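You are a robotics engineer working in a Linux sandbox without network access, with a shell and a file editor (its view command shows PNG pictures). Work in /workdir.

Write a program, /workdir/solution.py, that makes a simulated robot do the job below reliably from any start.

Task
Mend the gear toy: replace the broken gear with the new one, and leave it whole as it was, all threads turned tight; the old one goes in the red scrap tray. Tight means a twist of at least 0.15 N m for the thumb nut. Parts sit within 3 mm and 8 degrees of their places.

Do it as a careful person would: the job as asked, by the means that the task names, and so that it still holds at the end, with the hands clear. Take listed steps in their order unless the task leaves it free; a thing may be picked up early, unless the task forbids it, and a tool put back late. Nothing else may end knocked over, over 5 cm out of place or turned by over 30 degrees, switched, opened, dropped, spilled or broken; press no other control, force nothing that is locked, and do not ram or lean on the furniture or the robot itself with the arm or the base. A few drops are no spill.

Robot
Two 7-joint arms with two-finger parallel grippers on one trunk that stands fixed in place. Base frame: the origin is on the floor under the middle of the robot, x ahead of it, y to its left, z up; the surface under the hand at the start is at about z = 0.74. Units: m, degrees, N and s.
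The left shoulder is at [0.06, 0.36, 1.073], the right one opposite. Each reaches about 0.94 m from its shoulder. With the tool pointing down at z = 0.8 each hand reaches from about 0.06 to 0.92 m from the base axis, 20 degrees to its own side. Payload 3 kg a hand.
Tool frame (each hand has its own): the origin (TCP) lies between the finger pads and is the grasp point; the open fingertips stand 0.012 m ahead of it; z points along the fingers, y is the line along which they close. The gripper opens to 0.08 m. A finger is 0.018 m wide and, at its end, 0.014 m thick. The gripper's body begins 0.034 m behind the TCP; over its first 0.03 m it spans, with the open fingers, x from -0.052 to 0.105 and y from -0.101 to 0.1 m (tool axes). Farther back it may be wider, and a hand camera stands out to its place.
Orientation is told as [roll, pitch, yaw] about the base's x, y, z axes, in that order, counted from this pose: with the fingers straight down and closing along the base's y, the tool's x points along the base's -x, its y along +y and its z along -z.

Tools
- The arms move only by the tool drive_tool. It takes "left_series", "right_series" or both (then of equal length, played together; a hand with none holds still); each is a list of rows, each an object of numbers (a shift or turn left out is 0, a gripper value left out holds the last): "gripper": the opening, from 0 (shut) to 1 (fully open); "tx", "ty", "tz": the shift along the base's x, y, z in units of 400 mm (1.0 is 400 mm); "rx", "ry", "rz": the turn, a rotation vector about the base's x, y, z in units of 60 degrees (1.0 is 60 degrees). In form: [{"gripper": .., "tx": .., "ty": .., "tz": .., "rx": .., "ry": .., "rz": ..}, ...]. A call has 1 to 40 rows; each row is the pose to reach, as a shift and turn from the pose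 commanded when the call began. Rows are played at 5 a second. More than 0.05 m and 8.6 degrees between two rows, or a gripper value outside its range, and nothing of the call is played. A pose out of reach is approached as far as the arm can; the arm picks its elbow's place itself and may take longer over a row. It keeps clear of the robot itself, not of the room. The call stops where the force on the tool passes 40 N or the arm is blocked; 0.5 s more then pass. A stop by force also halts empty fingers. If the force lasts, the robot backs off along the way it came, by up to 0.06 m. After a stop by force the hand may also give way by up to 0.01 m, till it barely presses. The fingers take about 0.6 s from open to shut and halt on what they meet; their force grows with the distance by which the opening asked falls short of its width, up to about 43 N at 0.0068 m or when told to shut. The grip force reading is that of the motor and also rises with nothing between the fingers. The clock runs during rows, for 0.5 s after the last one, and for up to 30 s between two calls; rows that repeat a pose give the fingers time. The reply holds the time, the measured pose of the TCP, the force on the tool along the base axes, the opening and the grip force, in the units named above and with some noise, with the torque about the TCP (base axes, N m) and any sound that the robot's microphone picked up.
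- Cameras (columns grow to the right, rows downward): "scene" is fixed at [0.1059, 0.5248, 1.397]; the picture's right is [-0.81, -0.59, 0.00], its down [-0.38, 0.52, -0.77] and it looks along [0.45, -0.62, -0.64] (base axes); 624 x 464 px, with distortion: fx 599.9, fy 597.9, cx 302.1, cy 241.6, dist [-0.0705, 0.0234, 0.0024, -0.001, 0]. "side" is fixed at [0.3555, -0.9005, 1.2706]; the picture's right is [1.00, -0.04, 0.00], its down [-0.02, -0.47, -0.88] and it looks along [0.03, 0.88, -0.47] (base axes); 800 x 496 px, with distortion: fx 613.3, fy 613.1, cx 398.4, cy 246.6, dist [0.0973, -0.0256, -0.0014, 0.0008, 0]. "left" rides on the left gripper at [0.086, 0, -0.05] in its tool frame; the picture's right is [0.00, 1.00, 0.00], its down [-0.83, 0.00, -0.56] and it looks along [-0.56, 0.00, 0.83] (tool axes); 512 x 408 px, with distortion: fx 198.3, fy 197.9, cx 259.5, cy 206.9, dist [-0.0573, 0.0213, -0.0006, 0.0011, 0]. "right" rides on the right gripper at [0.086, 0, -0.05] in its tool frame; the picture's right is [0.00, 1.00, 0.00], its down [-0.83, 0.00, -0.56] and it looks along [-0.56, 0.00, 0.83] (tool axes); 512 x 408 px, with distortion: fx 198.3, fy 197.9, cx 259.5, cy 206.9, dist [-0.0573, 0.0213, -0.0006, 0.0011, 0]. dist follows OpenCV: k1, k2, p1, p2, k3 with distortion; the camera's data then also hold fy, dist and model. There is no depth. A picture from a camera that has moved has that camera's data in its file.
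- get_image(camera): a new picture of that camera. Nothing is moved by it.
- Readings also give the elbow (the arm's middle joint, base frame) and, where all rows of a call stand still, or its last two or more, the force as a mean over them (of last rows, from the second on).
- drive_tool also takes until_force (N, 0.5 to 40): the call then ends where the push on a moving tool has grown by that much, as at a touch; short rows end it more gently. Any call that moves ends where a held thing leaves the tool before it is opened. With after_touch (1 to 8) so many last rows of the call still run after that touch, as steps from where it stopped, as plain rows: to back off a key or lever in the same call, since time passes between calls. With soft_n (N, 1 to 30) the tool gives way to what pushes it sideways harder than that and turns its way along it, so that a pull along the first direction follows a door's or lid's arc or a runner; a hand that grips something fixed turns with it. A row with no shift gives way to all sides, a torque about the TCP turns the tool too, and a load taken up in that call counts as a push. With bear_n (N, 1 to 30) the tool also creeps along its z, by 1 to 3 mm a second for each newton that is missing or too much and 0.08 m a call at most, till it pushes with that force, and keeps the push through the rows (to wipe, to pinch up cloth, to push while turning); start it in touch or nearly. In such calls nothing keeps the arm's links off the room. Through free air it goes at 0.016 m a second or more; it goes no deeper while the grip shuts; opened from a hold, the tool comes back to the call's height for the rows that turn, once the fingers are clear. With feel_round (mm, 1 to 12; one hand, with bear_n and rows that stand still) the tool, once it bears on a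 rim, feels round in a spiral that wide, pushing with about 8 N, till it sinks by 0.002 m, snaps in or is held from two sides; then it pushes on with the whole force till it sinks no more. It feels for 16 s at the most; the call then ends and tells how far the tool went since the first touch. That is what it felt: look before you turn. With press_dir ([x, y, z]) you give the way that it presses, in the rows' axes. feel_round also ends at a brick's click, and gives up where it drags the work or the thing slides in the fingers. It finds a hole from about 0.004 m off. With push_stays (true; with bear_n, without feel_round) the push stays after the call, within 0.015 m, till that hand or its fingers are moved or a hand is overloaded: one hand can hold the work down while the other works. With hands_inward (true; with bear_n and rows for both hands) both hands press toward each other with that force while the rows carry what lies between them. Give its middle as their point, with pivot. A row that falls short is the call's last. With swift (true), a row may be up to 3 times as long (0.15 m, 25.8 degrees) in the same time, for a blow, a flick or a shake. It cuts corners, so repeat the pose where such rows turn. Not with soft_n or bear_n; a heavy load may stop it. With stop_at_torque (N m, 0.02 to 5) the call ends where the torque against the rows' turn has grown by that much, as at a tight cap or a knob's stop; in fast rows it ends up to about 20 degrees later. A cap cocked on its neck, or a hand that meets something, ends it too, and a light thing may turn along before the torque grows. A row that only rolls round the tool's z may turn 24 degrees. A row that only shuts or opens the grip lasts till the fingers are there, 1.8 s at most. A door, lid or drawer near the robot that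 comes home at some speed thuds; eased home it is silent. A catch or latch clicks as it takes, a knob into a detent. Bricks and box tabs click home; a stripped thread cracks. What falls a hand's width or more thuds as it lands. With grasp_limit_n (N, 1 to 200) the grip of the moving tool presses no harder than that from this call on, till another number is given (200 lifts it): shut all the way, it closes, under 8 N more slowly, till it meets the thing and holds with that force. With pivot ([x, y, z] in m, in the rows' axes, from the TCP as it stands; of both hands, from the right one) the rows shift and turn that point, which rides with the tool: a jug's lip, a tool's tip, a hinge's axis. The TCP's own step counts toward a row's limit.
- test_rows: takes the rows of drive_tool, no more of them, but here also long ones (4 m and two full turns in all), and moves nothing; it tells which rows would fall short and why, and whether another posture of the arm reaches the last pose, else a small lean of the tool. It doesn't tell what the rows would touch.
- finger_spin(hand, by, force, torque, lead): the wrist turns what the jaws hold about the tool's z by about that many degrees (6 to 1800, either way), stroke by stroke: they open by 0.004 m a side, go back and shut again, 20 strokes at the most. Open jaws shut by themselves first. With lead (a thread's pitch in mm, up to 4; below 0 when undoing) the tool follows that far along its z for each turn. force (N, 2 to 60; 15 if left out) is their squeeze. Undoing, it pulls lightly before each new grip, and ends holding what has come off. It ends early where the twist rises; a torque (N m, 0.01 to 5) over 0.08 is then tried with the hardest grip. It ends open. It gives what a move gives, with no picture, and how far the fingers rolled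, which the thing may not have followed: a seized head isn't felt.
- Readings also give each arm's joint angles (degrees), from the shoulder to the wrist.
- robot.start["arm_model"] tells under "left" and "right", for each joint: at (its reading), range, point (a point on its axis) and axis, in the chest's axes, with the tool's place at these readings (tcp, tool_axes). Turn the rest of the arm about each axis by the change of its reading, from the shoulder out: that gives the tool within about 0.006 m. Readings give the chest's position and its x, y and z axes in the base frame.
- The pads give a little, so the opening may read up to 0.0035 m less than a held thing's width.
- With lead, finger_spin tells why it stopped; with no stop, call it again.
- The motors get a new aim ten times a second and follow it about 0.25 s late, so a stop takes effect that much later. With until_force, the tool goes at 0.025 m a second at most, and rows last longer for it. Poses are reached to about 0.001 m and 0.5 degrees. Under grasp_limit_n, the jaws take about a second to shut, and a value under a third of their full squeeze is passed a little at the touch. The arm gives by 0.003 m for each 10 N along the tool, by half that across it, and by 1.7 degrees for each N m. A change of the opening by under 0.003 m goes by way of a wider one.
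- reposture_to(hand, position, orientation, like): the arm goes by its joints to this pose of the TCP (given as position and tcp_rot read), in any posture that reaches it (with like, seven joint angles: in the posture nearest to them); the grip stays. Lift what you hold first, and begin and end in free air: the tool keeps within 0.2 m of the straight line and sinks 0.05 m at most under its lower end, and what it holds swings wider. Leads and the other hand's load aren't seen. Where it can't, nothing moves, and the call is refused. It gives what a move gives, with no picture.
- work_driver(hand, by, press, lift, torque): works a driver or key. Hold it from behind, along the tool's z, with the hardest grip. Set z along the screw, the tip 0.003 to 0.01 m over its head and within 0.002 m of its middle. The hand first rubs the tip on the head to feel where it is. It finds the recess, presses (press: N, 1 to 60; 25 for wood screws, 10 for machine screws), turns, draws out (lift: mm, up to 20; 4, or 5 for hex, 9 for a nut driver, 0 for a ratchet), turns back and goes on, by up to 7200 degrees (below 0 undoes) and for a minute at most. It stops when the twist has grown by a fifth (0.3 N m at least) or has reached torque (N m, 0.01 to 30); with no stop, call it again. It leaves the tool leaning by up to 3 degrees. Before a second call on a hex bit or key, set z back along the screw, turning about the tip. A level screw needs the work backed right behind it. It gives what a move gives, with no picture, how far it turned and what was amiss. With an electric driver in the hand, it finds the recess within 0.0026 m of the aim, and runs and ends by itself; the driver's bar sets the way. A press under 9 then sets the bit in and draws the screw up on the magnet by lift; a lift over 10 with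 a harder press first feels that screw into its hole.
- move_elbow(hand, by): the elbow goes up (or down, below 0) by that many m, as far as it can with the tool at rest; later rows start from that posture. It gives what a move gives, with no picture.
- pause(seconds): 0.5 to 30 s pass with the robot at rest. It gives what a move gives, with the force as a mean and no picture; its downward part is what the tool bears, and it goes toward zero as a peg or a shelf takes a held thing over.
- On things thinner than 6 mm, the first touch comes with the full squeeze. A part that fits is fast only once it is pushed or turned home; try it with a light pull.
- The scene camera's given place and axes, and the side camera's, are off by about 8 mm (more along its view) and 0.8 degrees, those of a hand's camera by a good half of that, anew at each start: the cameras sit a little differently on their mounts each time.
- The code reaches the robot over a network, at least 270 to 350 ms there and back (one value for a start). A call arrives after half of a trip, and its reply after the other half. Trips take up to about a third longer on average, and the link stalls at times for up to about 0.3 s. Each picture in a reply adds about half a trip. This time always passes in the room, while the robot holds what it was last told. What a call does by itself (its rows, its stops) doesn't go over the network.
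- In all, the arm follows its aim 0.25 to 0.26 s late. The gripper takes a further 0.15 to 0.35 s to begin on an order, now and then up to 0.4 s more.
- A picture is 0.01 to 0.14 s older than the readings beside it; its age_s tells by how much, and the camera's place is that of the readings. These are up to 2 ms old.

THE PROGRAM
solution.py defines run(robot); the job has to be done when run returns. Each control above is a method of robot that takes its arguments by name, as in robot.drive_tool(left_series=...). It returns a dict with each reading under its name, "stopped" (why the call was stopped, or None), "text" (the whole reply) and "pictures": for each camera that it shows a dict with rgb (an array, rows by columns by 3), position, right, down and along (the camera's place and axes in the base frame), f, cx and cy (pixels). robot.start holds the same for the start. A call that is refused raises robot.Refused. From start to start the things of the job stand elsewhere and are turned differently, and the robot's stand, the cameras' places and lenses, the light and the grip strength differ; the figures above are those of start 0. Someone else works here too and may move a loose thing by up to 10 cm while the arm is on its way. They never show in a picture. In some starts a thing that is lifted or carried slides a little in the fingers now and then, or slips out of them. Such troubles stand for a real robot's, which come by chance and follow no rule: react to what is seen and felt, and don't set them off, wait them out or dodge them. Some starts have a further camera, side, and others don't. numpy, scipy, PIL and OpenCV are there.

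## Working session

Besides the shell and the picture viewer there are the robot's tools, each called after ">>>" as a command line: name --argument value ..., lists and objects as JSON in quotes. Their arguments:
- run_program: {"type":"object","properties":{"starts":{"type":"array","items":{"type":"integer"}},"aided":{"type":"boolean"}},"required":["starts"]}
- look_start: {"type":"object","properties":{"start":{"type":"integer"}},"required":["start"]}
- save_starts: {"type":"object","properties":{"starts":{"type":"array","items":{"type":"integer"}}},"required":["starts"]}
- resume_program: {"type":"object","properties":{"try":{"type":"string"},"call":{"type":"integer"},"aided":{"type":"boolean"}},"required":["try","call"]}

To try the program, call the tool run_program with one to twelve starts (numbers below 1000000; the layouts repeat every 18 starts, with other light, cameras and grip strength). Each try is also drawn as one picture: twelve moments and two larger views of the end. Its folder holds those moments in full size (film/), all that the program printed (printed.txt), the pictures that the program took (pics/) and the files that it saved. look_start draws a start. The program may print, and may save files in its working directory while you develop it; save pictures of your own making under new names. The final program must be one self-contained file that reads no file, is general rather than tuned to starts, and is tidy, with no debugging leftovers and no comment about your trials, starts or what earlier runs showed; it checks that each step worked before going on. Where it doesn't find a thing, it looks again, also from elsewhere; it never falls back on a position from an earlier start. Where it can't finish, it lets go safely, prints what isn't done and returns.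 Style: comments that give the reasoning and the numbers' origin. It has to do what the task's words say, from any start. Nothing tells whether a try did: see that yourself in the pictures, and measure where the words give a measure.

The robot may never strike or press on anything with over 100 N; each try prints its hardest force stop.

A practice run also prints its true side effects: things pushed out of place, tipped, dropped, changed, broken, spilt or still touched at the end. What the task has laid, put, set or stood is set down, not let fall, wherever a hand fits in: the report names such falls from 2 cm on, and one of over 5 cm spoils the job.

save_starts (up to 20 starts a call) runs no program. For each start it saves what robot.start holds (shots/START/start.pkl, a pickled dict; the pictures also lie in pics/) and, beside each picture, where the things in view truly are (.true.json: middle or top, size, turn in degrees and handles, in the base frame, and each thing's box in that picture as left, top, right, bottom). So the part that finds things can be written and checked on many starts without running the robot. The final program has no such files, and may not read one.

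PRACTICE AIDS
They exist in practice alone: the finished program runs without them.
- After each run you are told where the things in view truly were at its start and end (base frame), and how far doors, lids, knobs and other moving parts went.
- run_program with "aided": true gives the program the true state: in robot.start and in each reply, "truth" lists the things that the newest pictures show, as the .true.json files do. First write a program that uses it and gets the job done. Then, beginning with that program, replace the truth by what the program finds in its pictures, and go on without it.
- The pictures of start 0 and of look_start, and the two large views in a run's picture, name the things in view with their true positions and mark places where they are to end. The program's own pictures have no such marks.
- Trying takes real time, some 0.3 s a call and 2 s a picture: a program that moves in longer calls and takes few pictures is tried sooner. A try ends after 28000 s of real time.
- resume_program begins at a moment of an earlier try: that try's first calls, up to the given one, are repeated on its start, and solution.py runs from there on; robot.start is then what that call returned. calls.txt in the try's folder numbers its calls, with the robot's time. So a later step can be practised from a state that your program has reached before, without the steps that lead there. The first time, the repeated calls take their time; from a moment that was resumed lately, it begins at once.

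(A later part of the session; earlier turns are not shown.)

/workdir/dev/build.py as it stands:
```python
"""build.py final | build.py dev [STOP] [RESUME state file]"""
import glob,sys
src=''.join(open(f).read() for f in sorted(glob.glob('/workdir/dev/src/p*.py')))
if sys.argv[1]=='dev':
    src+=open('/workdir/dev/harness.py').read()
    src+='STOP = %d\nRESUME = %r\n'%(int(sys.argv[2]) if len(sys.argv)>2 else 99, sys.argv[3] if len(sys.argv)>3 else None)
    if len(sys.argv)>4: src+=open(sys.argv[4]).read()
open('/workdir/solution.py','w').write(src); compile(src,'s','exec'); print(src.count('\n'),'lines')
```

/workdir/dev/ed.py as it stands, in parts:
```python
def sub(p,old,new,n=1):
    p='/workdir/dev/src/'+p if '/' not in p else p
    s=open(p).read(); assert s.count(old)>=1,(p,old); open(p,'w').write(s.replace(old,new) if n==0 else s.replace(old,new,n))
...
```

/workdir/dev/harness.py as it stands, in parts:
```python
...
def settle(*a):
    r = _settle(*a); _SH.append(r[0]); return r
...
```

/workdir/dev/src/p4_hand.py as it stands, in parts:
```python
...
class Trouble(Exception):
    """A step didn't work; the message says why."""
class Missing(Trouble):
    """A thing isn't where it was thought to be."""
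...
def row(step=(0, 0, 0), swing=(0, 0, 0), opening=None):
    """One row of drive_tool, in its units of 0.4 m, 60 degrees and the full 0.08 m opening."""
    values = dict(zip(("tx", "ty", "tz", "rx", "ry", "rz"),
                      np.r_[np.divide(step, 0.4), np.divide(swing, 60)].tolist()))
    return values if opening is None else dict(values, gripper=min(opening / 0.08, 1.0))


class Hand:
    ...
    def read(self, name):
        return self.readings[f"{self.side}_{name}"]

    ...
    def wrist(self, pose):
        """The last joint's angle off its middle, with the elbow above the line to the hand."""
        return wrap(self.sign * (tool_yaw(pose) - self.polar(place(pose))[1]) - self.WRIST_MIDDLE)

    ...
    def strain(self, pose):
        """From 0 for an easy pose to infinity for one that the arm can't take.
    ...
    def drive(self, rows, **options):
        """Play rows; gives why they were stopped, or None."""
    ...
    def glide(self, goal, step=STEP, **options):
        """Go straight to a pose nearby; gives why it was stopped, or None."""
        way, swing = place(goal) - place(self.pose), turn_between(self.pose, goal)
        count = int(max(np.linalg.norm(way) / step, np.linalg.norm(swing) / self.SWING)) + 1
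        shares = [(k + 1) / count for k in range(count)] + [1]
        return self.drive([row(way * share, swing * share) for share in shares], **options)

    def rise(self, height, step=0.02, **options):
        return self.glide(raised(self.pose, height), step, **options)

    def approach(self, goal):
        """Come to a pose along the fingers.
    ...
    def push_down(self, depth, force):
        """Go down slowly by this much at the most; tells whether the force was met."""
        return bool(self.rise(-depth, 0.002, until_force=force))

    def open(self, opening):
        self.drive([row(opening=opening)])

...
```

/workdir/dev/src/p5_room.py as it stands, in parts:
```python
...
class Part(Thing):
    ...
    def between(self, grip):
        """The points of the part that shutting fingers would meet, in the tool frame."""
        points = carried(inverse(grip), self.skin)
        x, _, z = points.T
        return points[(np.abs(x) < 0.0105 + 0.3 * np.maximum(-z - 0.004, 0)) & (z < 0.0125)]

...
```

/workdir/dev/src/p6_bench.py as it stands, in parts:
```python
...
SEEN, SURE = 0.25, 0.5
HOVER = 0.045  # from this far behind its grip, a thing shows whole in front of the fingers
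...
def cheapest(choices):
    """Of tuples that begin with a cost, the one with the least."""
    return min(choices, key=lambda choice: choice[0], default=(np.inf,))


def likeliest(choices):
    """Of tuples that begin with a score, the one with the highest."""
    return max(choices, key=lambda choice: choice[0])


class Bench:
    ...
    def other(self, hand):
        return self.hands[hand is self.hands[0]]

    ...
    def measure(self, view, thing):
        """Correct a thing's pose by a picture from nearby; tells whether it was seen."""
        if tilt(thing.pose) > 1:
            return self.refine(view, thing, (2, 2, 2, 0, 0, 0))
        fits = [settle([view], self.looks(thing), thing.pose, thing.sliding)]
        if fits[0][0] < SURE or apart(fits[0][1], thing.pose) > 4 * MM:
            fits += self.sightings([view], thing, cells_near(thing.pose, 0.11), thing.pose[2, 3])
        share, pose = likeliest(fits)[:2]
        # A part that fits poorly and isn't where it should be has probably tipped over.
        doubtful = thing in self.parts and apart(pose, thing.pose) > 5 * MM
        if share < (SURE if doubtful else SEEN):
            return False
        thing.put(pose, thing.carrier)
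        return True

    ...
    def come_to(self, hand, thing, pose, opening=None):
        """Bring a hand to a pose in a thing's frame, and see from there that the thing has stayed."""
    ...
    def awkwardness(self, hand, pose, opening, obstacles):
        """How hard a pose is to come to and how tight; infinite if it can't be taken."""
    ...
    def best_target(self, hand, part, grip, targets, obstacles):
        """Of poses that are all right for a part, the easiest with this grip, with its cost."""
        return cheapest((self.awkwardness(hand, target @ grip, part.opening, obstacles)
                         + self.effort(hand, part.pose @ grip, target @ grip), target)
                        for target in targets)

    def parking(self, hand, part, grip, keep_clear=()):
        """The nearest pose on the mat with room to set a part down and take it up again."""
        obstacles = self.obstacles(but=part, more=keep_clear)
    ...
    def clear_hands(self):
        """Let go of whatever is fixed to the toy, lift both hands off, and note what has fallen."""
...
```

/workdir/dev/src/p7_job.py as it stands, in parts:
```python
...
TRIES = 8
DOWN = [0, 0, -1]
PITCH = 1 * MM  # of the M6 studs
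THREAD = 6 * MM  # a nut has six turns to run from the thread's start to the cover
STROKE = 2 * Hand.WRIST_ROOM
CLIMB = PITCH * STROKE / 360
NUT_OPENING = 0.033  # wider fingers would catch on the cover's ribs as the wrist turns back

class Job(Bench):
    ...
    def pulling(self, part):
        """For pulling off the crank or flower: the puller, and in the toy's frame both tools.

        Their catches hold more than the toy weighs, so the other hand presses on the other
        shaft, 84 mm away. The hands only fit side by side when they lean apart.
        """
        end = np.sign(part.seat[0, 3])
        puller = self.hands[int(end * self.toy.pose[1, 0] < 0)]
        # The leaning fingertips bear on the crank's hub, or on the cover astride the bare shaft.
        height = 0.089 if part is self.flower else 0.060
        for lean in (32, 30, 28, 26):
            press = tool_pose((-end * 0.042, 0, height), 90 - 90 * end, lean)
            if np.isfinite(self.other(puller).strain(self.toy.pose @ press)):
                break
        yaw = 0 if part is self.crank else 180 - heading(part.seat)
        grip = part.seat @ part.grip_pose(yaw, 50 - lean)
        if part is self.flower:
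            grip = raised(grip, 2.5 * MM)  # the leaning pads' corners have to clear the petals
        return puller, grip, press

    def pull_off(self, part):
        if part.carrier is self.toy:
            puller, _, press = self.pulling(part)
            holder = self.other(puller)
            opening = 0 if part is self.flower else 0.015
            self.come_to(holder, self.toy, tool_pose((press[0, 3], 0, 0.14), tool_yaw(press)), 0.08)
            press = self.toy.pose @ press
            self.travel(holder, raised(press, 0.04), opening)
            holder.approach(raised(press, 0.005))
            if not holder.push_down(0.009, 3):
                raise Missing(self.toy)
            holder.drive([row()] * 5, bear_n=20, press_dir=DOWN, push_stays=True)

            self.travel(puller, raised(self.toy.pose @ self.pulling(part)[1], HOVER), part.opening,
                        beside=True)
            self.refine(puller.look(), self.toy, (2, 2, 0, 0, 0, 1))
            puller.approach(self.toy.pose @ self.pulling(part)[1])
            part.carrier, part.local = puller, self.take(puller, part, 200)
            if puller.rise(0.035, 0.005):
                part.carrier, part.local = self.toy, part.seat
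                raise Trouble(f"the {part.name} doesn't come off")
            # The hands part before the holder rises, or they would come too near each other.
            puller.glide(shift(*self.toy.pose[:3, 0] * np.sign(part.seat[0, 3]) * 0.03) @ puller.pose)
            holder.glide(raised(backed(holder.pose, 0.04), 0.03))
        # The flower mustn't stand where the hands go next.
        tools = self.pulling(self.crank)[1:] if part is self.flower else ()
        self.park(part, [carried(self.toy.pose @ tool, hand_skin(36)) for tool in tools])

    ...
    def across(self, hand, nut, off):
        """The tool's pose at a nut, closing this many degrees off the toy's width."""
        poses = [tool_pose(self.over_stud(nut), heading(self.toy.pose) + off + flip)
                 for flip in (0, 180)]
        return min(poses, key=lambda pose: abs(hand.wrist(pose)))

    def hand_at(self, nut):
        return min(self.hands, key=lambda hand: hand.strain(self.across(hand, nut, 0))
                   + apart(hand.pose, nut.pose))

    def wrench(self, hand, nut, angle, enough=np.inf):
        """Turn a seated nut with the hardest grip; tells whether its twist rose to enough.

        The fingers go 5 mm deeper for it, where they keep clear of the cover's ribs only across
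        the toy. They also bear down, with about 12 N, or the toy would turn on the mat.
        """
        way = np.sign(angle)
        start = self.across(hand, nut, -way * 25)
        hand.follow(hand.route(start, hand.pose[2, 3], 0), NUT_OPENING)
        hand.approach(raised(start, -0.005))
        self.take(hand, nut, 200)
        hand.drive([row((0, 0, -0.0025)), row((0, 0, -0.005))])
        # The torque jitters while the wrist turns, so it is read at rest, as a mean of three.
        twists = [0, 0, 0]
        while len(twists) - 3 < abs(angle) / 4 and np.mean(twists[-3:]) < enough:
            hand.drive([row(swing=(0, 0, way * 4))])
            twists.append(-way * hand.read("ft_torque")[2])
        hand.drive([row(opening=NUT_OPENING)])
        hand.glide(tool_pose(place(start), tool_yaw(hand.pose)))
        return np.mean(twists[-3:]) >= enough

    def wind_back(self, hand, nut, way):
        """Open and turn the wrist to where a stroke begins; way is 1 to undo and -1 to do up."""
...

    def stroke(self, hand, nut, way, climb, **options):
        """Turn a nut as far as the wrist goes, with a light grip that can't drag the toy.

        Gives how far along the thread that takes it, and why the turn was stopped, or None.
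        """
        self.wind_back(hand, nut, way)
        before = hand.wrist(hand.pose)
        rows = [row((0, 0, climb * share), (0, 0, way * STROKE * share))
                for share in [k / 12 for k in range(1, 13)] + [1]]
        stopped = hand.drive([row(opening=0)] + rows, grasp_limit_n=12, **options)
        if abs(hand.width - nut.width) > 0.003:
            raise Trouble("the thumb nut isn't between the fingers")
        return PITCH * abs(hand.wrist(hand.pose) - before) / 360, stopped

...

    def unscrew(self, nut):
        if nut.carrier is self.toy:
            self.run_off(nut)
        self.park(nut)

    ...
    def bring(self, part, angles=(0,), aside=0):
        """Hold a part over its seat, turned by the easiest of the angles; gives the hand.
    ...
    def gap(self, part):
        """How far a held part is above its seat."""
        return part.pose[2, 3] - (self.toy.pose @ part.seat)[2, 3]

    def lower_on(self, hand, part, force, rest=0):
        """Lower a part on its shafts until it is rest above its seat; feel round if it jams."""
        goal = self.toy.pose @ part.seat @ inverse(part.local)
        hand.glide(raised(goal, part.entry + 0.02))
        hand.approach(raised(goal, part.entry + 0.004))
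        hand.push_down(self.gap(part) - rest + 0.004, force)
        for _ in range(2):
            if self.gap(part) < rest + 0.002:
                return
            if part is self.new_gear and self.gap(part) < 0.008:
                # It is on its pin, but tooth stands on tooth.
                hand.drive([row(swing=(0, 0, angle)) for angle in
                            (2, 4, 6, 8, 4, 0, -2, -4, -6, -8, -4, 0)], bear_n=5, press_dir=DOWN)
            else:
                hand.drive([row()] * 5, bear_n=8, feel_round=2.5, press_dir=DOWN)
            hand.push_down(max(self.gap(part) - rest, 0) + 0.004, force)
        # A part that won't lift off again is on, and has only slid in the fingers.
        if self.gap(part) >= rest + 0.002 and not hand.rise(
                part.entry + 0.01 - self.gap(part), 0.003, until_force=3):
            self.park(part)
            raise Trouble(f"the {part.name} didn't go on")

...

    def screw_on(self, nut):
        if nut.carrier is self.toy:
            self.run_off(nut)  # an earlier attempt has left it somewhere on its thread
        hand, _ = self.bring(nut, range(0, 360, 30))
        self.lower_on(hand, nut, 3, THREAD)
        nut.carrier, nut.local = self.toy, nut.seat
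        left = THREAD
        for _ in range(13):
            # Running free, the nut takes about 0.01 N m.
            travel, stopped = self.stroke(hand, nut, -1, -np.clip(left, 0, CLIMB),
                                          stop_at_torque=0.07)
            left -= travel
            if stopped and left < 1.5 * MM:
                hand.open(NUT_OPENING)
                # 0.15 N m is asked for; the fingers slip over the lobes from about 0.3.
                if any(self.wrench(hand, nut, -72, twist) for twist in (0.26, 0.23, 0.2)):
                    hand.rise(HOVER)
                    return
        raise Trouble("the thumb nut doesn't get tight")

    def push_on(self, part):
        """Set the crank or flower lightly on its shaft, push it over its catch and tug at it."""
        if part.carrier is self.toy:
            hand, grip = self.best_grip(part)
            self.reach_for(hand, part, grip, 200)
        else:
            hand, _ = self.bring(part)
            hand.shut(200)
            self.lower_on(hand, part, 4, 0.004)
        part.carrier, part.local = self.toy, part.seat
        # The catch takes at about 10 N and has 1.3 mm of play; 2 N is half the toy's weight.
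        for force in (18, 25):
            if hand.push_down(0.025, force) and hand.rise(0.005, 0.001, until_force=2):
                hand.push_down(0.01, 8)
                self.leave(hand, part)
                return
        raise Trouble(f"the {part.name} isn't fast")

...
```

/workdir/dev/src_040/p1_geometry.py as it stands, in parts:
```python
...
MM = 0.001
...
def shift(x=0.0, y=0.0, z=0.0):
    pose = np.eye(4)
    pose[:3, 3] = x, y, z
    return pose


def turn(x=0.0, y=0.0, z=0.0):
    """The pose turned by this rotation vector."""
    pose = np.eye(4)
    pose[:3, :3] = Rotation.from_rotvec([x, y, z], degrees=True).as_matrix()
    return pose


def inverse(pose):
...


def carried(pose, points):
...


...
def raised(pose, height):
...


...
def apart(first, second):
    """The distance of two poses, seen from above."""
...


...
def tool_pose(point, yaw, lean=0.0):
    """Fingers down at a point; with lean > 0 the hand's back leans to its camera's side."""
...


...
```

```bash
cd /workdir; cp -r dev/src dev/src_044; cat > /tmp/e.py <<'EOF'
exec(open('/workdir/dev/ed.py').read())
# the hands side by side
between(J,"        # The leaning fingertips bear on","        yaw = 0 if part is self.crank","""        # The leaning fingertips bear on the crank's hub, or on the cover astride the bare shaft.
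        # On the hub there is room to lean away from the robot too, which parts the forearms.
        if part is self.flower:
            spot = shift(-end * 0.042, 0, 0.091) @ turn(x=-14 * np.sign(self.toy.pose[0, 1]))
        else:
            spot = shift(-end * 0.042, 0, 0.060)
        for lean in (32, 30, 28, 26):
            press = spot @ tool_pose((0, 0, 0), 90 - 90 * end, lean)
            if np.isfinite(self.other(puller).strain(self.toy.pose @ press)):
                break
""")
sub(J,"holder.push_down(0.009, 3)","holder.push_down(0.011, 3)")
sub(J,"""            if puller.rise(0.035, 0.005):
""","""            # The holder's load may stop the pull just as the catch lets go; a light one follows.
            if puller.rise(0.035, 0.005) and puller.rise(0.03, 0.005, until_force=3):
""")
# nuts
between(J,"    def hand_at(self","    def wrench(self",'''    def reach_nut(self, nut):
        """Put a hand round a nut on its stud and see how far up it stands; gives the hand."""
        def cost(hand):
            pose = self.across(hand, nut, -25)
            return hand.strain(pose) + hand.strain(raised(pose, HOVER)) + apart(hand.pose, pose)

        hand = min(self.hands, key=cost)
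        hover = raised(self.across(hand, nut, -25), HOVER)
        view = self.come_to(hand, self.toy, inverse(self.toy.pose) @ hover, NUT_OPENING)
        seat = self.toy.pose @ nut.seat
        share, pose = likeliest(settle([view], nut.shape, raised(seat, height), (0.7, 0.7, 3, 0, 0, 0))
                                for height in (0, THREAD / 2, THREAD))
        if share < SEEN:
            raise Missing(nut)
        height = min(pose[2, 3] - seat[2, 3], THREAD)
        nut.local = raised(nut.seat, height * (height > NEARLY_DOWN))
        hand.approach(self.across(hand, nut, -25))
        return hand

''')
between(J,"    def stroke(self","    def unscrew(self",'''    def stroke(self, hand, nut, way, **options):
        """Turn a nut as far as the wrist goes; gives why the turn was stopped, or None.

        The grip is too light to drag the toy round, and the hand follows the thread.
        """
        def height_after(angle):
            return np.clip(self.gap(nut) + way * PITCH * angle / 360, 0, THREAD)

        self.wind_back(hand, nut, way)
        before = hand.wrist(hand.pose)
        rows = [row((0, 0, height_after(angle) - self.gap(nut)), (0, 0, way * angle))
                for angle in [*np.linspace(0, STROKE, 13)[1:], STROKE]]
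        stopped = hand.drive([row(opening=0)] + rows, grasp_limit_n=12, **options)
        if abs(hand.width - nut.width) > 0.003:
            raise Trouble("the thumb nut isn't between the fingers")
        nut.local = raised(nut.seat, height_after(abs(hand.wrist(hand.pose) - before)))
        return stopped

    def run_off(self, nut):
        """Loosen a nut, turn it off its thread and lift it."""
        hand = self.reach_nut(nut)
        if self.gap(nut) < NEARLY_DOWN:
            self.wrench(hand, nut, 48)
        for _ in range(12):
            self.stroke(hand, nut, 1)
            if self.gap(nut) > THREAD - 0.1 * MM:
                # A light pull tells whether it is off the thread.
                rest = hand.pose
                local = inverse(rest) @ nut.pose
                if not hand.rise(0.012, 0.002, until_force=2):
                    nut.carrier, nut.local = hand, shift(y=-local[1, 3]) @ local
                    return
                hand.glide(rest)
        raise Trouble("the thumb nut doesn't come off")

''')
between(J,"    def screw_on(self","    def push_on(self",'''    def screw_on(self, nut):
        if nut.carrier is self.toy:
            hand = self.reach_nut(nut)  # an earlier attempt has left it somewhere on its thread
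        else:
            hand, _ = self.bring(nut, range(0, 360, 30))
            self.lower_on(hand, nut, 3, THREAD)
            nut.carrier, nut.local = self.toy, raised(nut.seat, THREAD)
        for _ in range(13):
            # Running free, the nut takes about 0.01 N m.
            if self.stroke(hand, nut, -1, stop_at_torque=0.07) and self.gap(nut) < NEARLY_DOWN:
                hand.open(NUT_OPENING)
                # 0.15 N m is asked for; the fingers slip over the lobes from about 0.3.
                if any(self.wrench(hand, nut, -72, twist) for twist in (0.26, 0.23, 0.2)):
                    nut.local = nut.seat
                    hand.rise(HOVER)
                    return
        self.clear_hands()
        self.run_off(nut)  # it hasn't caught the thread well, and has to be set on anew
        raise Trouble("the thumb nut didn't get tight")

''')
sub(J,"CLIMB = PITCH * STROKE / 360\n","")
sub(J,"STROKE = 2 *","NEARLY_DOWN = 1.5 * MM  # by count of turns or by eye, a nut's height is known to about 1 mm\nSTROKE = 2 *")
between(J,"        for _ in range(2):\n            if self.gap(part) < rest","        # A part that won't lift off","""        # A hole drops on from about 1 mm off; a part that misses stands at least 4 mm too high.
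        for radius in (1.5 * MM, 2.7 * MM):
            if self.gap(part) < rest + 2.5 * MM:
                return
            if part is self.new_gear and self.gap(part) < 0.008:
                # It is on its pin, but tooth stands on tooth.
                hand.bear([row(swing=(0, 0, angle))
                           for angle in (2, 4, 6, 8, 4, 0, -2, -4, -6, -8, -4, 0)], 5)
            else:
                hand.circle(radius)
            hand.push_down(max(self.gap(part) - rest, 0) + 0.004, force)
""")
sub(J,"self.gap(part) >= rest + 0.002 and","self.gap(part) >= rest + 2.5 * MM and")
sub(J,"holder.drive([row()] * 5, bear_n=20, press_dir=DOWN, push_stays=True)","holder.bear([row()] * 5, 20, push_stays=True)")
sub(J,"DOWN = [0, 0, -1]\n","")
sub(H,"    def open(self, opening):",'''    def bear(self, rows, force, **options):
        """Play rows while pressing down with a force."""
        self.drive(rows, bear_n=force, press_dir=[0, 0, -1], **options)

    def circle(self, radius):
        """Press down lightly and slide out to a circle, once round it and back to the middle."""
        self.bear([row(carried(turn(z=45 * k), (radius * min(k / 3, 1, (16 - k) / 3), 0, 0)))
                   for k in range(1, 17)], 5)

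    def open(self, opening):''')
# looking
sub(B,"""        share, pose = likeliest(fits)[:2]
        # A part that fits poorly""","""        # One side of a thing may pass for another, so a place far off has to fit clearly better.
        share, pose = max(fits, key=lambda found: found[0] + 0.2 * (
            found[0] >= SEEN and apart(found[1], thing.pose) < 4 * MM))[:2]
        # A part that fits poorly""")
sub(B,'''        """Of poses that are all right for a part, the easiest with this grip, with its cost."""
        return cheapest((self.awkwardness(hand, target @ grip, part.opening, obstacles)
''','''        """Of poses that are all right for a part, the easiest with this grip, with its cost.

        The camera sees most of the toy when it looks along it.
        """
        return cheapest((self.awkwardness(hand, target @ grip, part.opening, obstacles)
                         + (inverse(self.toy.pose) @ target @ grip)[0, 1] ** 2
''')
EOF
python3 /tmp/e.py; grep -n "def tool_yaw" -A6 dev/src/p1_geometry.py; grep -n "def carried" -A4 dev/src/p1_geometry.py; grep -n "def raised" -A3 dev/src/p1_geometry.py;  grep -n "def tool_pose" -A5 dev/src/p1_geometry.py; grep -n "DOWN\b" dev/src/*.py | grep -v "FINGERS_DOWN\|NEARLY"; grep -n "def shift" -A5 dev/src/p1_geometry.py; cat dev/src/p5_room.py
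```

```text
93:def tool_yaw(pose):
94-    """Taken from the closing line, which a lean leaves alone."""
95-    return float(np.degrees(np.arctan2(-pose[0, 1], pose[1, 1])))
96-
97-
98-def tool_lean(pose):
99-    return float(np.degrees(np.arctan2(-pose[2, 0], -pose[2, 2])))
34:def carried(pose, points):
35-    return np.asarray(points) @ pose[:3, :3].T + pose[:3, 3]
36-
37-
38-def place(pose):
64:def raised(pose, height):
65-    return shift(z=height) @ pose
66-
67-
88:def tool_pose(point, yaw, lean=0.0):
89-    """Fingers down at a point; with lean > 0 the hand's back leans to its camera's side."""
90-    return level(point, yaw) @ turn(y=-lean) @ FINGERS_DOWN
91-
92-
93-def tool_yaw(pose):
17:def shift(x=0.0, y=0.0, z=0.0):
18-    pose = np.eye(4)
19-    pose[:3, 3] = x, y, z
20-    return pose
21-
22-
# ---------------------------------------------------------------------------
# What stands where, and how much room a hand has among it.
# ---------------------------------------------------------------------------

TABLE = 0.74  # from the task
MAT = TABLE + 9 * MM  # the repair mat's top, found by touch
PAD = 6 * MM  # the middles of the finger pads lie this far ahead of the TCP
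SLACK = 16 * MM  # how much wider than a part the fingers open for it


def skin(solids, spacing):
    """Points about this far apart all over the solids."""
    points = []
    for solid in solids:
        for a, b, c in solid[ConvexHull(solid).simplices]:
            count = int(max(np.linalg.norm([b - a, c - b, a - c], axis=1)) / spacing) + 1
            i, j = np.tril_indices(count + 1)
            points.append(a + np.outer(i / count, b - a) + np.outer(j / count, c - b))
    points = np.vstack(points)
    return points[np.unique(np.round(points / spacing), axis=0, return_index=True)[1]]


# The gripper's body as the task gives it, with 3 mm to spare, and the wrist above it.
BODY_SKIN = skin([block([-55, 108], [-101, 101], [-64, -31]), rod(55, -200, -64)], 9 * MM)


@functools.lru_cache(maxsize=None)
def hand_skin(opening_mm):
    return np.vstack([BODY_SKIN, skin(finger_solids(opening_mm * MM), 5 * MM)])


def clearance(obstacles, points, enough):
    """How near the points come to the obstacles, counted up to what is enough."""
    return float(min(obstacles.query(points, distance_upper_bound=enough)[0].min(), enough))


class Thing:
    """Something that lies by itself or rides on a carrier: the toy, the tray or a hand."""

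    def __init__(self, name, shape, period):
        self.name, self.shape = name, shape
        self.period = period  # it looks the same when turned by this much; 0 if it is round
        # How far a fit may move it, in mm and degrees: on a level surface, and freely.
        self.sliding = (30, 30, 0, 0, 0, 30 if period else 0)
        self.tumbling = (30, 30, 30, 30, 30, 30 if period else 0)
        self.carrier, self.local = None, None
        self.skin = skin(solids_of(shape), 4 * MM)

    @property
    def pose(self):
        return self.carrier.pose @ self.local if self.carrier else self.local

    def shape_at(self, pose):
        """Its shape with the layers in the order in which they hide each other from above."""
        return self.shape[::-1 if tilt(pose) > 100 else 1]

    def put(self, pose, carrier=None):
        self.carrier, self.local = carrier, inverse(carrier.pose) @ pose if carrier else pose


class Part(Thing):
    """A part of the toy.

    seat: its pose in the toy. entry: how far above that it first meets a shaft, stud or pin.
    grip: the TCP's height over its underside when it is held upright.
    """

    def __init__(self, name, shape, period, seat, entry=0, grip=30, round_grip=True):
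        super().__init__(name, shape, period)
        self.seat, self.entry, self.grip = seat, entry * MM, grip * MM
        self.grip_turns = range(0, 360, 15 if round_grip else 180)
        self.width = np.ptp(self.between(self.grip_pose(0))[:, 1])  # in the grip last chosen

    @property
    def opening(self):
        return self.width + SLACK

    def grip_pose(self, yaw, lean=0):
        """The tool's pose in the part's frame."""
        return tool_pose((0, 0, self.grip), yaw, lean)

    def held_upright(self, grip):
        """Whether a grip is near enough to an upright one to fit the part with it."""
        return abs(tool_lean(grip)) < 10 and apart(grip, np.eye(4)) < 0.005

    def between(self, grip):
        """The points of the part that shutting fingers would meet, in the tool frame."""
        points = carried(inverse(grip), self.skin)
        x, _, z = points.T
        return points[(np.abs(x) < 0.0105 + 0.3 * np.maximum(-z - 0.004, 0)) & (z < 0.0125)]

    def grips(self):
        """The ways to hold it, as the tool's pose in its frame and the width held.

        A part that lies tipped can also be held with the closing line level and square to its
        axis, wherever the pads meet it first, and then be swung upright about that line.
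        """
        for grip in map(self.grip_pose, self.grip_turns):
            yield grip, np.ptp(self.between(grip)[:, 1])
        if tilt(self.pose) < 10:
            return
        yaw = np.degrees(np.arctan2(self.pose[2, 1], self.pose[2, 0]))
        for side, lean, height in itertools.product((-1, 1), range(-45, 26, 7),
                                                    np.arange(0.004, self.skin[:, 2].max(), 0.002)):
            grip = backed(tool_pose((0, 0, height), yaw + 90 + 90 * side,
                                    lean + side * tilt(self.pose)), PAD)
            x, y, z = self.between(grip).T
            met = y[np.hypot(x, z - PAD) < 0.005]
            if len(met) and np.ptp(y) < min(np.ptp(met) + 0.002, 0.06) and z.min() > -0.03:
                yield grip @ shift(y=(y.min() + y.max()) / 2), np.ptp(y)

    def stance(self, grip):
        """Its pose on a floor at height 0, as nearly upright as the hand lets a grip set it."""
        lean = tool_lean(grip)
        for angle in np.arange(0, abs(lean) + 2, 2) * np.sign(lean):
            pose = turn(*angle * grip[:3, 1])
            pose = raised(pose, -carried(pose, self.skin)[:, 2].min() * bool(angle))
            if abs(lean - angle) < 60 and carried(pose @ grip, BODY_SKIN)[:, 2].min() > 0:
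                break
        return pose


class Table:
    """The mat and the things round it that are no part of the job, as seen from above."""

    def __init__(self, views, toy, hidden):
        mat = from_above(views, "mat", MAT, hidden)
        wood = from_above(views, "wood", TABLE, hidden)
        seen = np.isfinite(mat) & np.isfinite(wood)
        bare = cv2.morphologyEx(np.uint8(seen & (mat > 0.5)), cv2.MORPH_OPEN, np.ones((5, 5)))
        # The floor may have the same hue; the mat is the patch that surrounds the toy.
        labels = cv2.connectedComponents(bare, connectivity=4)[1]
        nearby = labels[(labels > 0) & cells_near(toy, 0.15)]
        if len(nearby) * CELL ** 2 < 0.005:
            raise Trouble("the repair mat isn't in sight")
        bare = np.uint8(labels == np.bincount(nearby).argmax())
        self.mat = cv2.fillConvexPoly(np.zeros_like(bare), cv2.convexHull(cv2.findNonZero(bare)), 1)
        self.front = CELLS[self.mat > 0, 0].min()  # what falls near it may roll off the table
        # Loose things are looked for on the mat and as far off it as they may be moved.
        off_mat = distances_to(self.mat)
        self.area = off_mat < 0.1
        self.heights = np.where(off_mat < 0.004, MAT, TABLE)
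        # Parts are set down 10 mm or more from the mat's edge and from whatever else is on it.
        free = cv2.morphologyEx(bare | (self.mat & ~seen), cv2.MORPH_CLOSE, np.ones((5, 5)))
        self.free = distances_to(1 - free) > 0.01
        # What hides the table beyond the mat may be as tall as the leaflet, 0.27 m.
        beyond = CELLS[..., 0] > CELLS[self.mat > 0, 0].mean()
        other = np.uint8(seen & beyond & (wood < 0.15) & (mat < 0.3) & (off_mat > 0.008))
        other = cv2.morphologyEx(other, cv2.MORPH_OPEN, np.ones((9, 9)))
        rim = (other > cv2.erode(other, np.ones((3, 3)))) & (off_mat < 0.2)
        self.others = np.array([(x, y, z) for x, y in CELLS[rim][::2]
                                for z in np.arange(TABLE, TABLE + 0.27, 0.008)]).reshape(-1, 3)

    def room(self, obstacles):
        """For each cell, how far it is from the obstacles; below 0 where the mat isn't free."""
        taken = np.zeros(CELLS.shape[:2], bool)
        taken[cells_of(obstacles)] = True
        return np.where(self.free, distances_to(taken), -1)

    def below(self, points):
        """How far the lowest of the points is below the mat or the table."""
        return float((self.heights[cells_of(points)] - points[:, 2]).max())

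    def rule_out(self, pose):
        self.free &= ~cells_near(pose, 0.02)
```

```bash
cd /workdir; python3 dev/build.py dev; python3 -m pyflakes solution.py 2>/dev/null | head
```

```text
2006 lines
```

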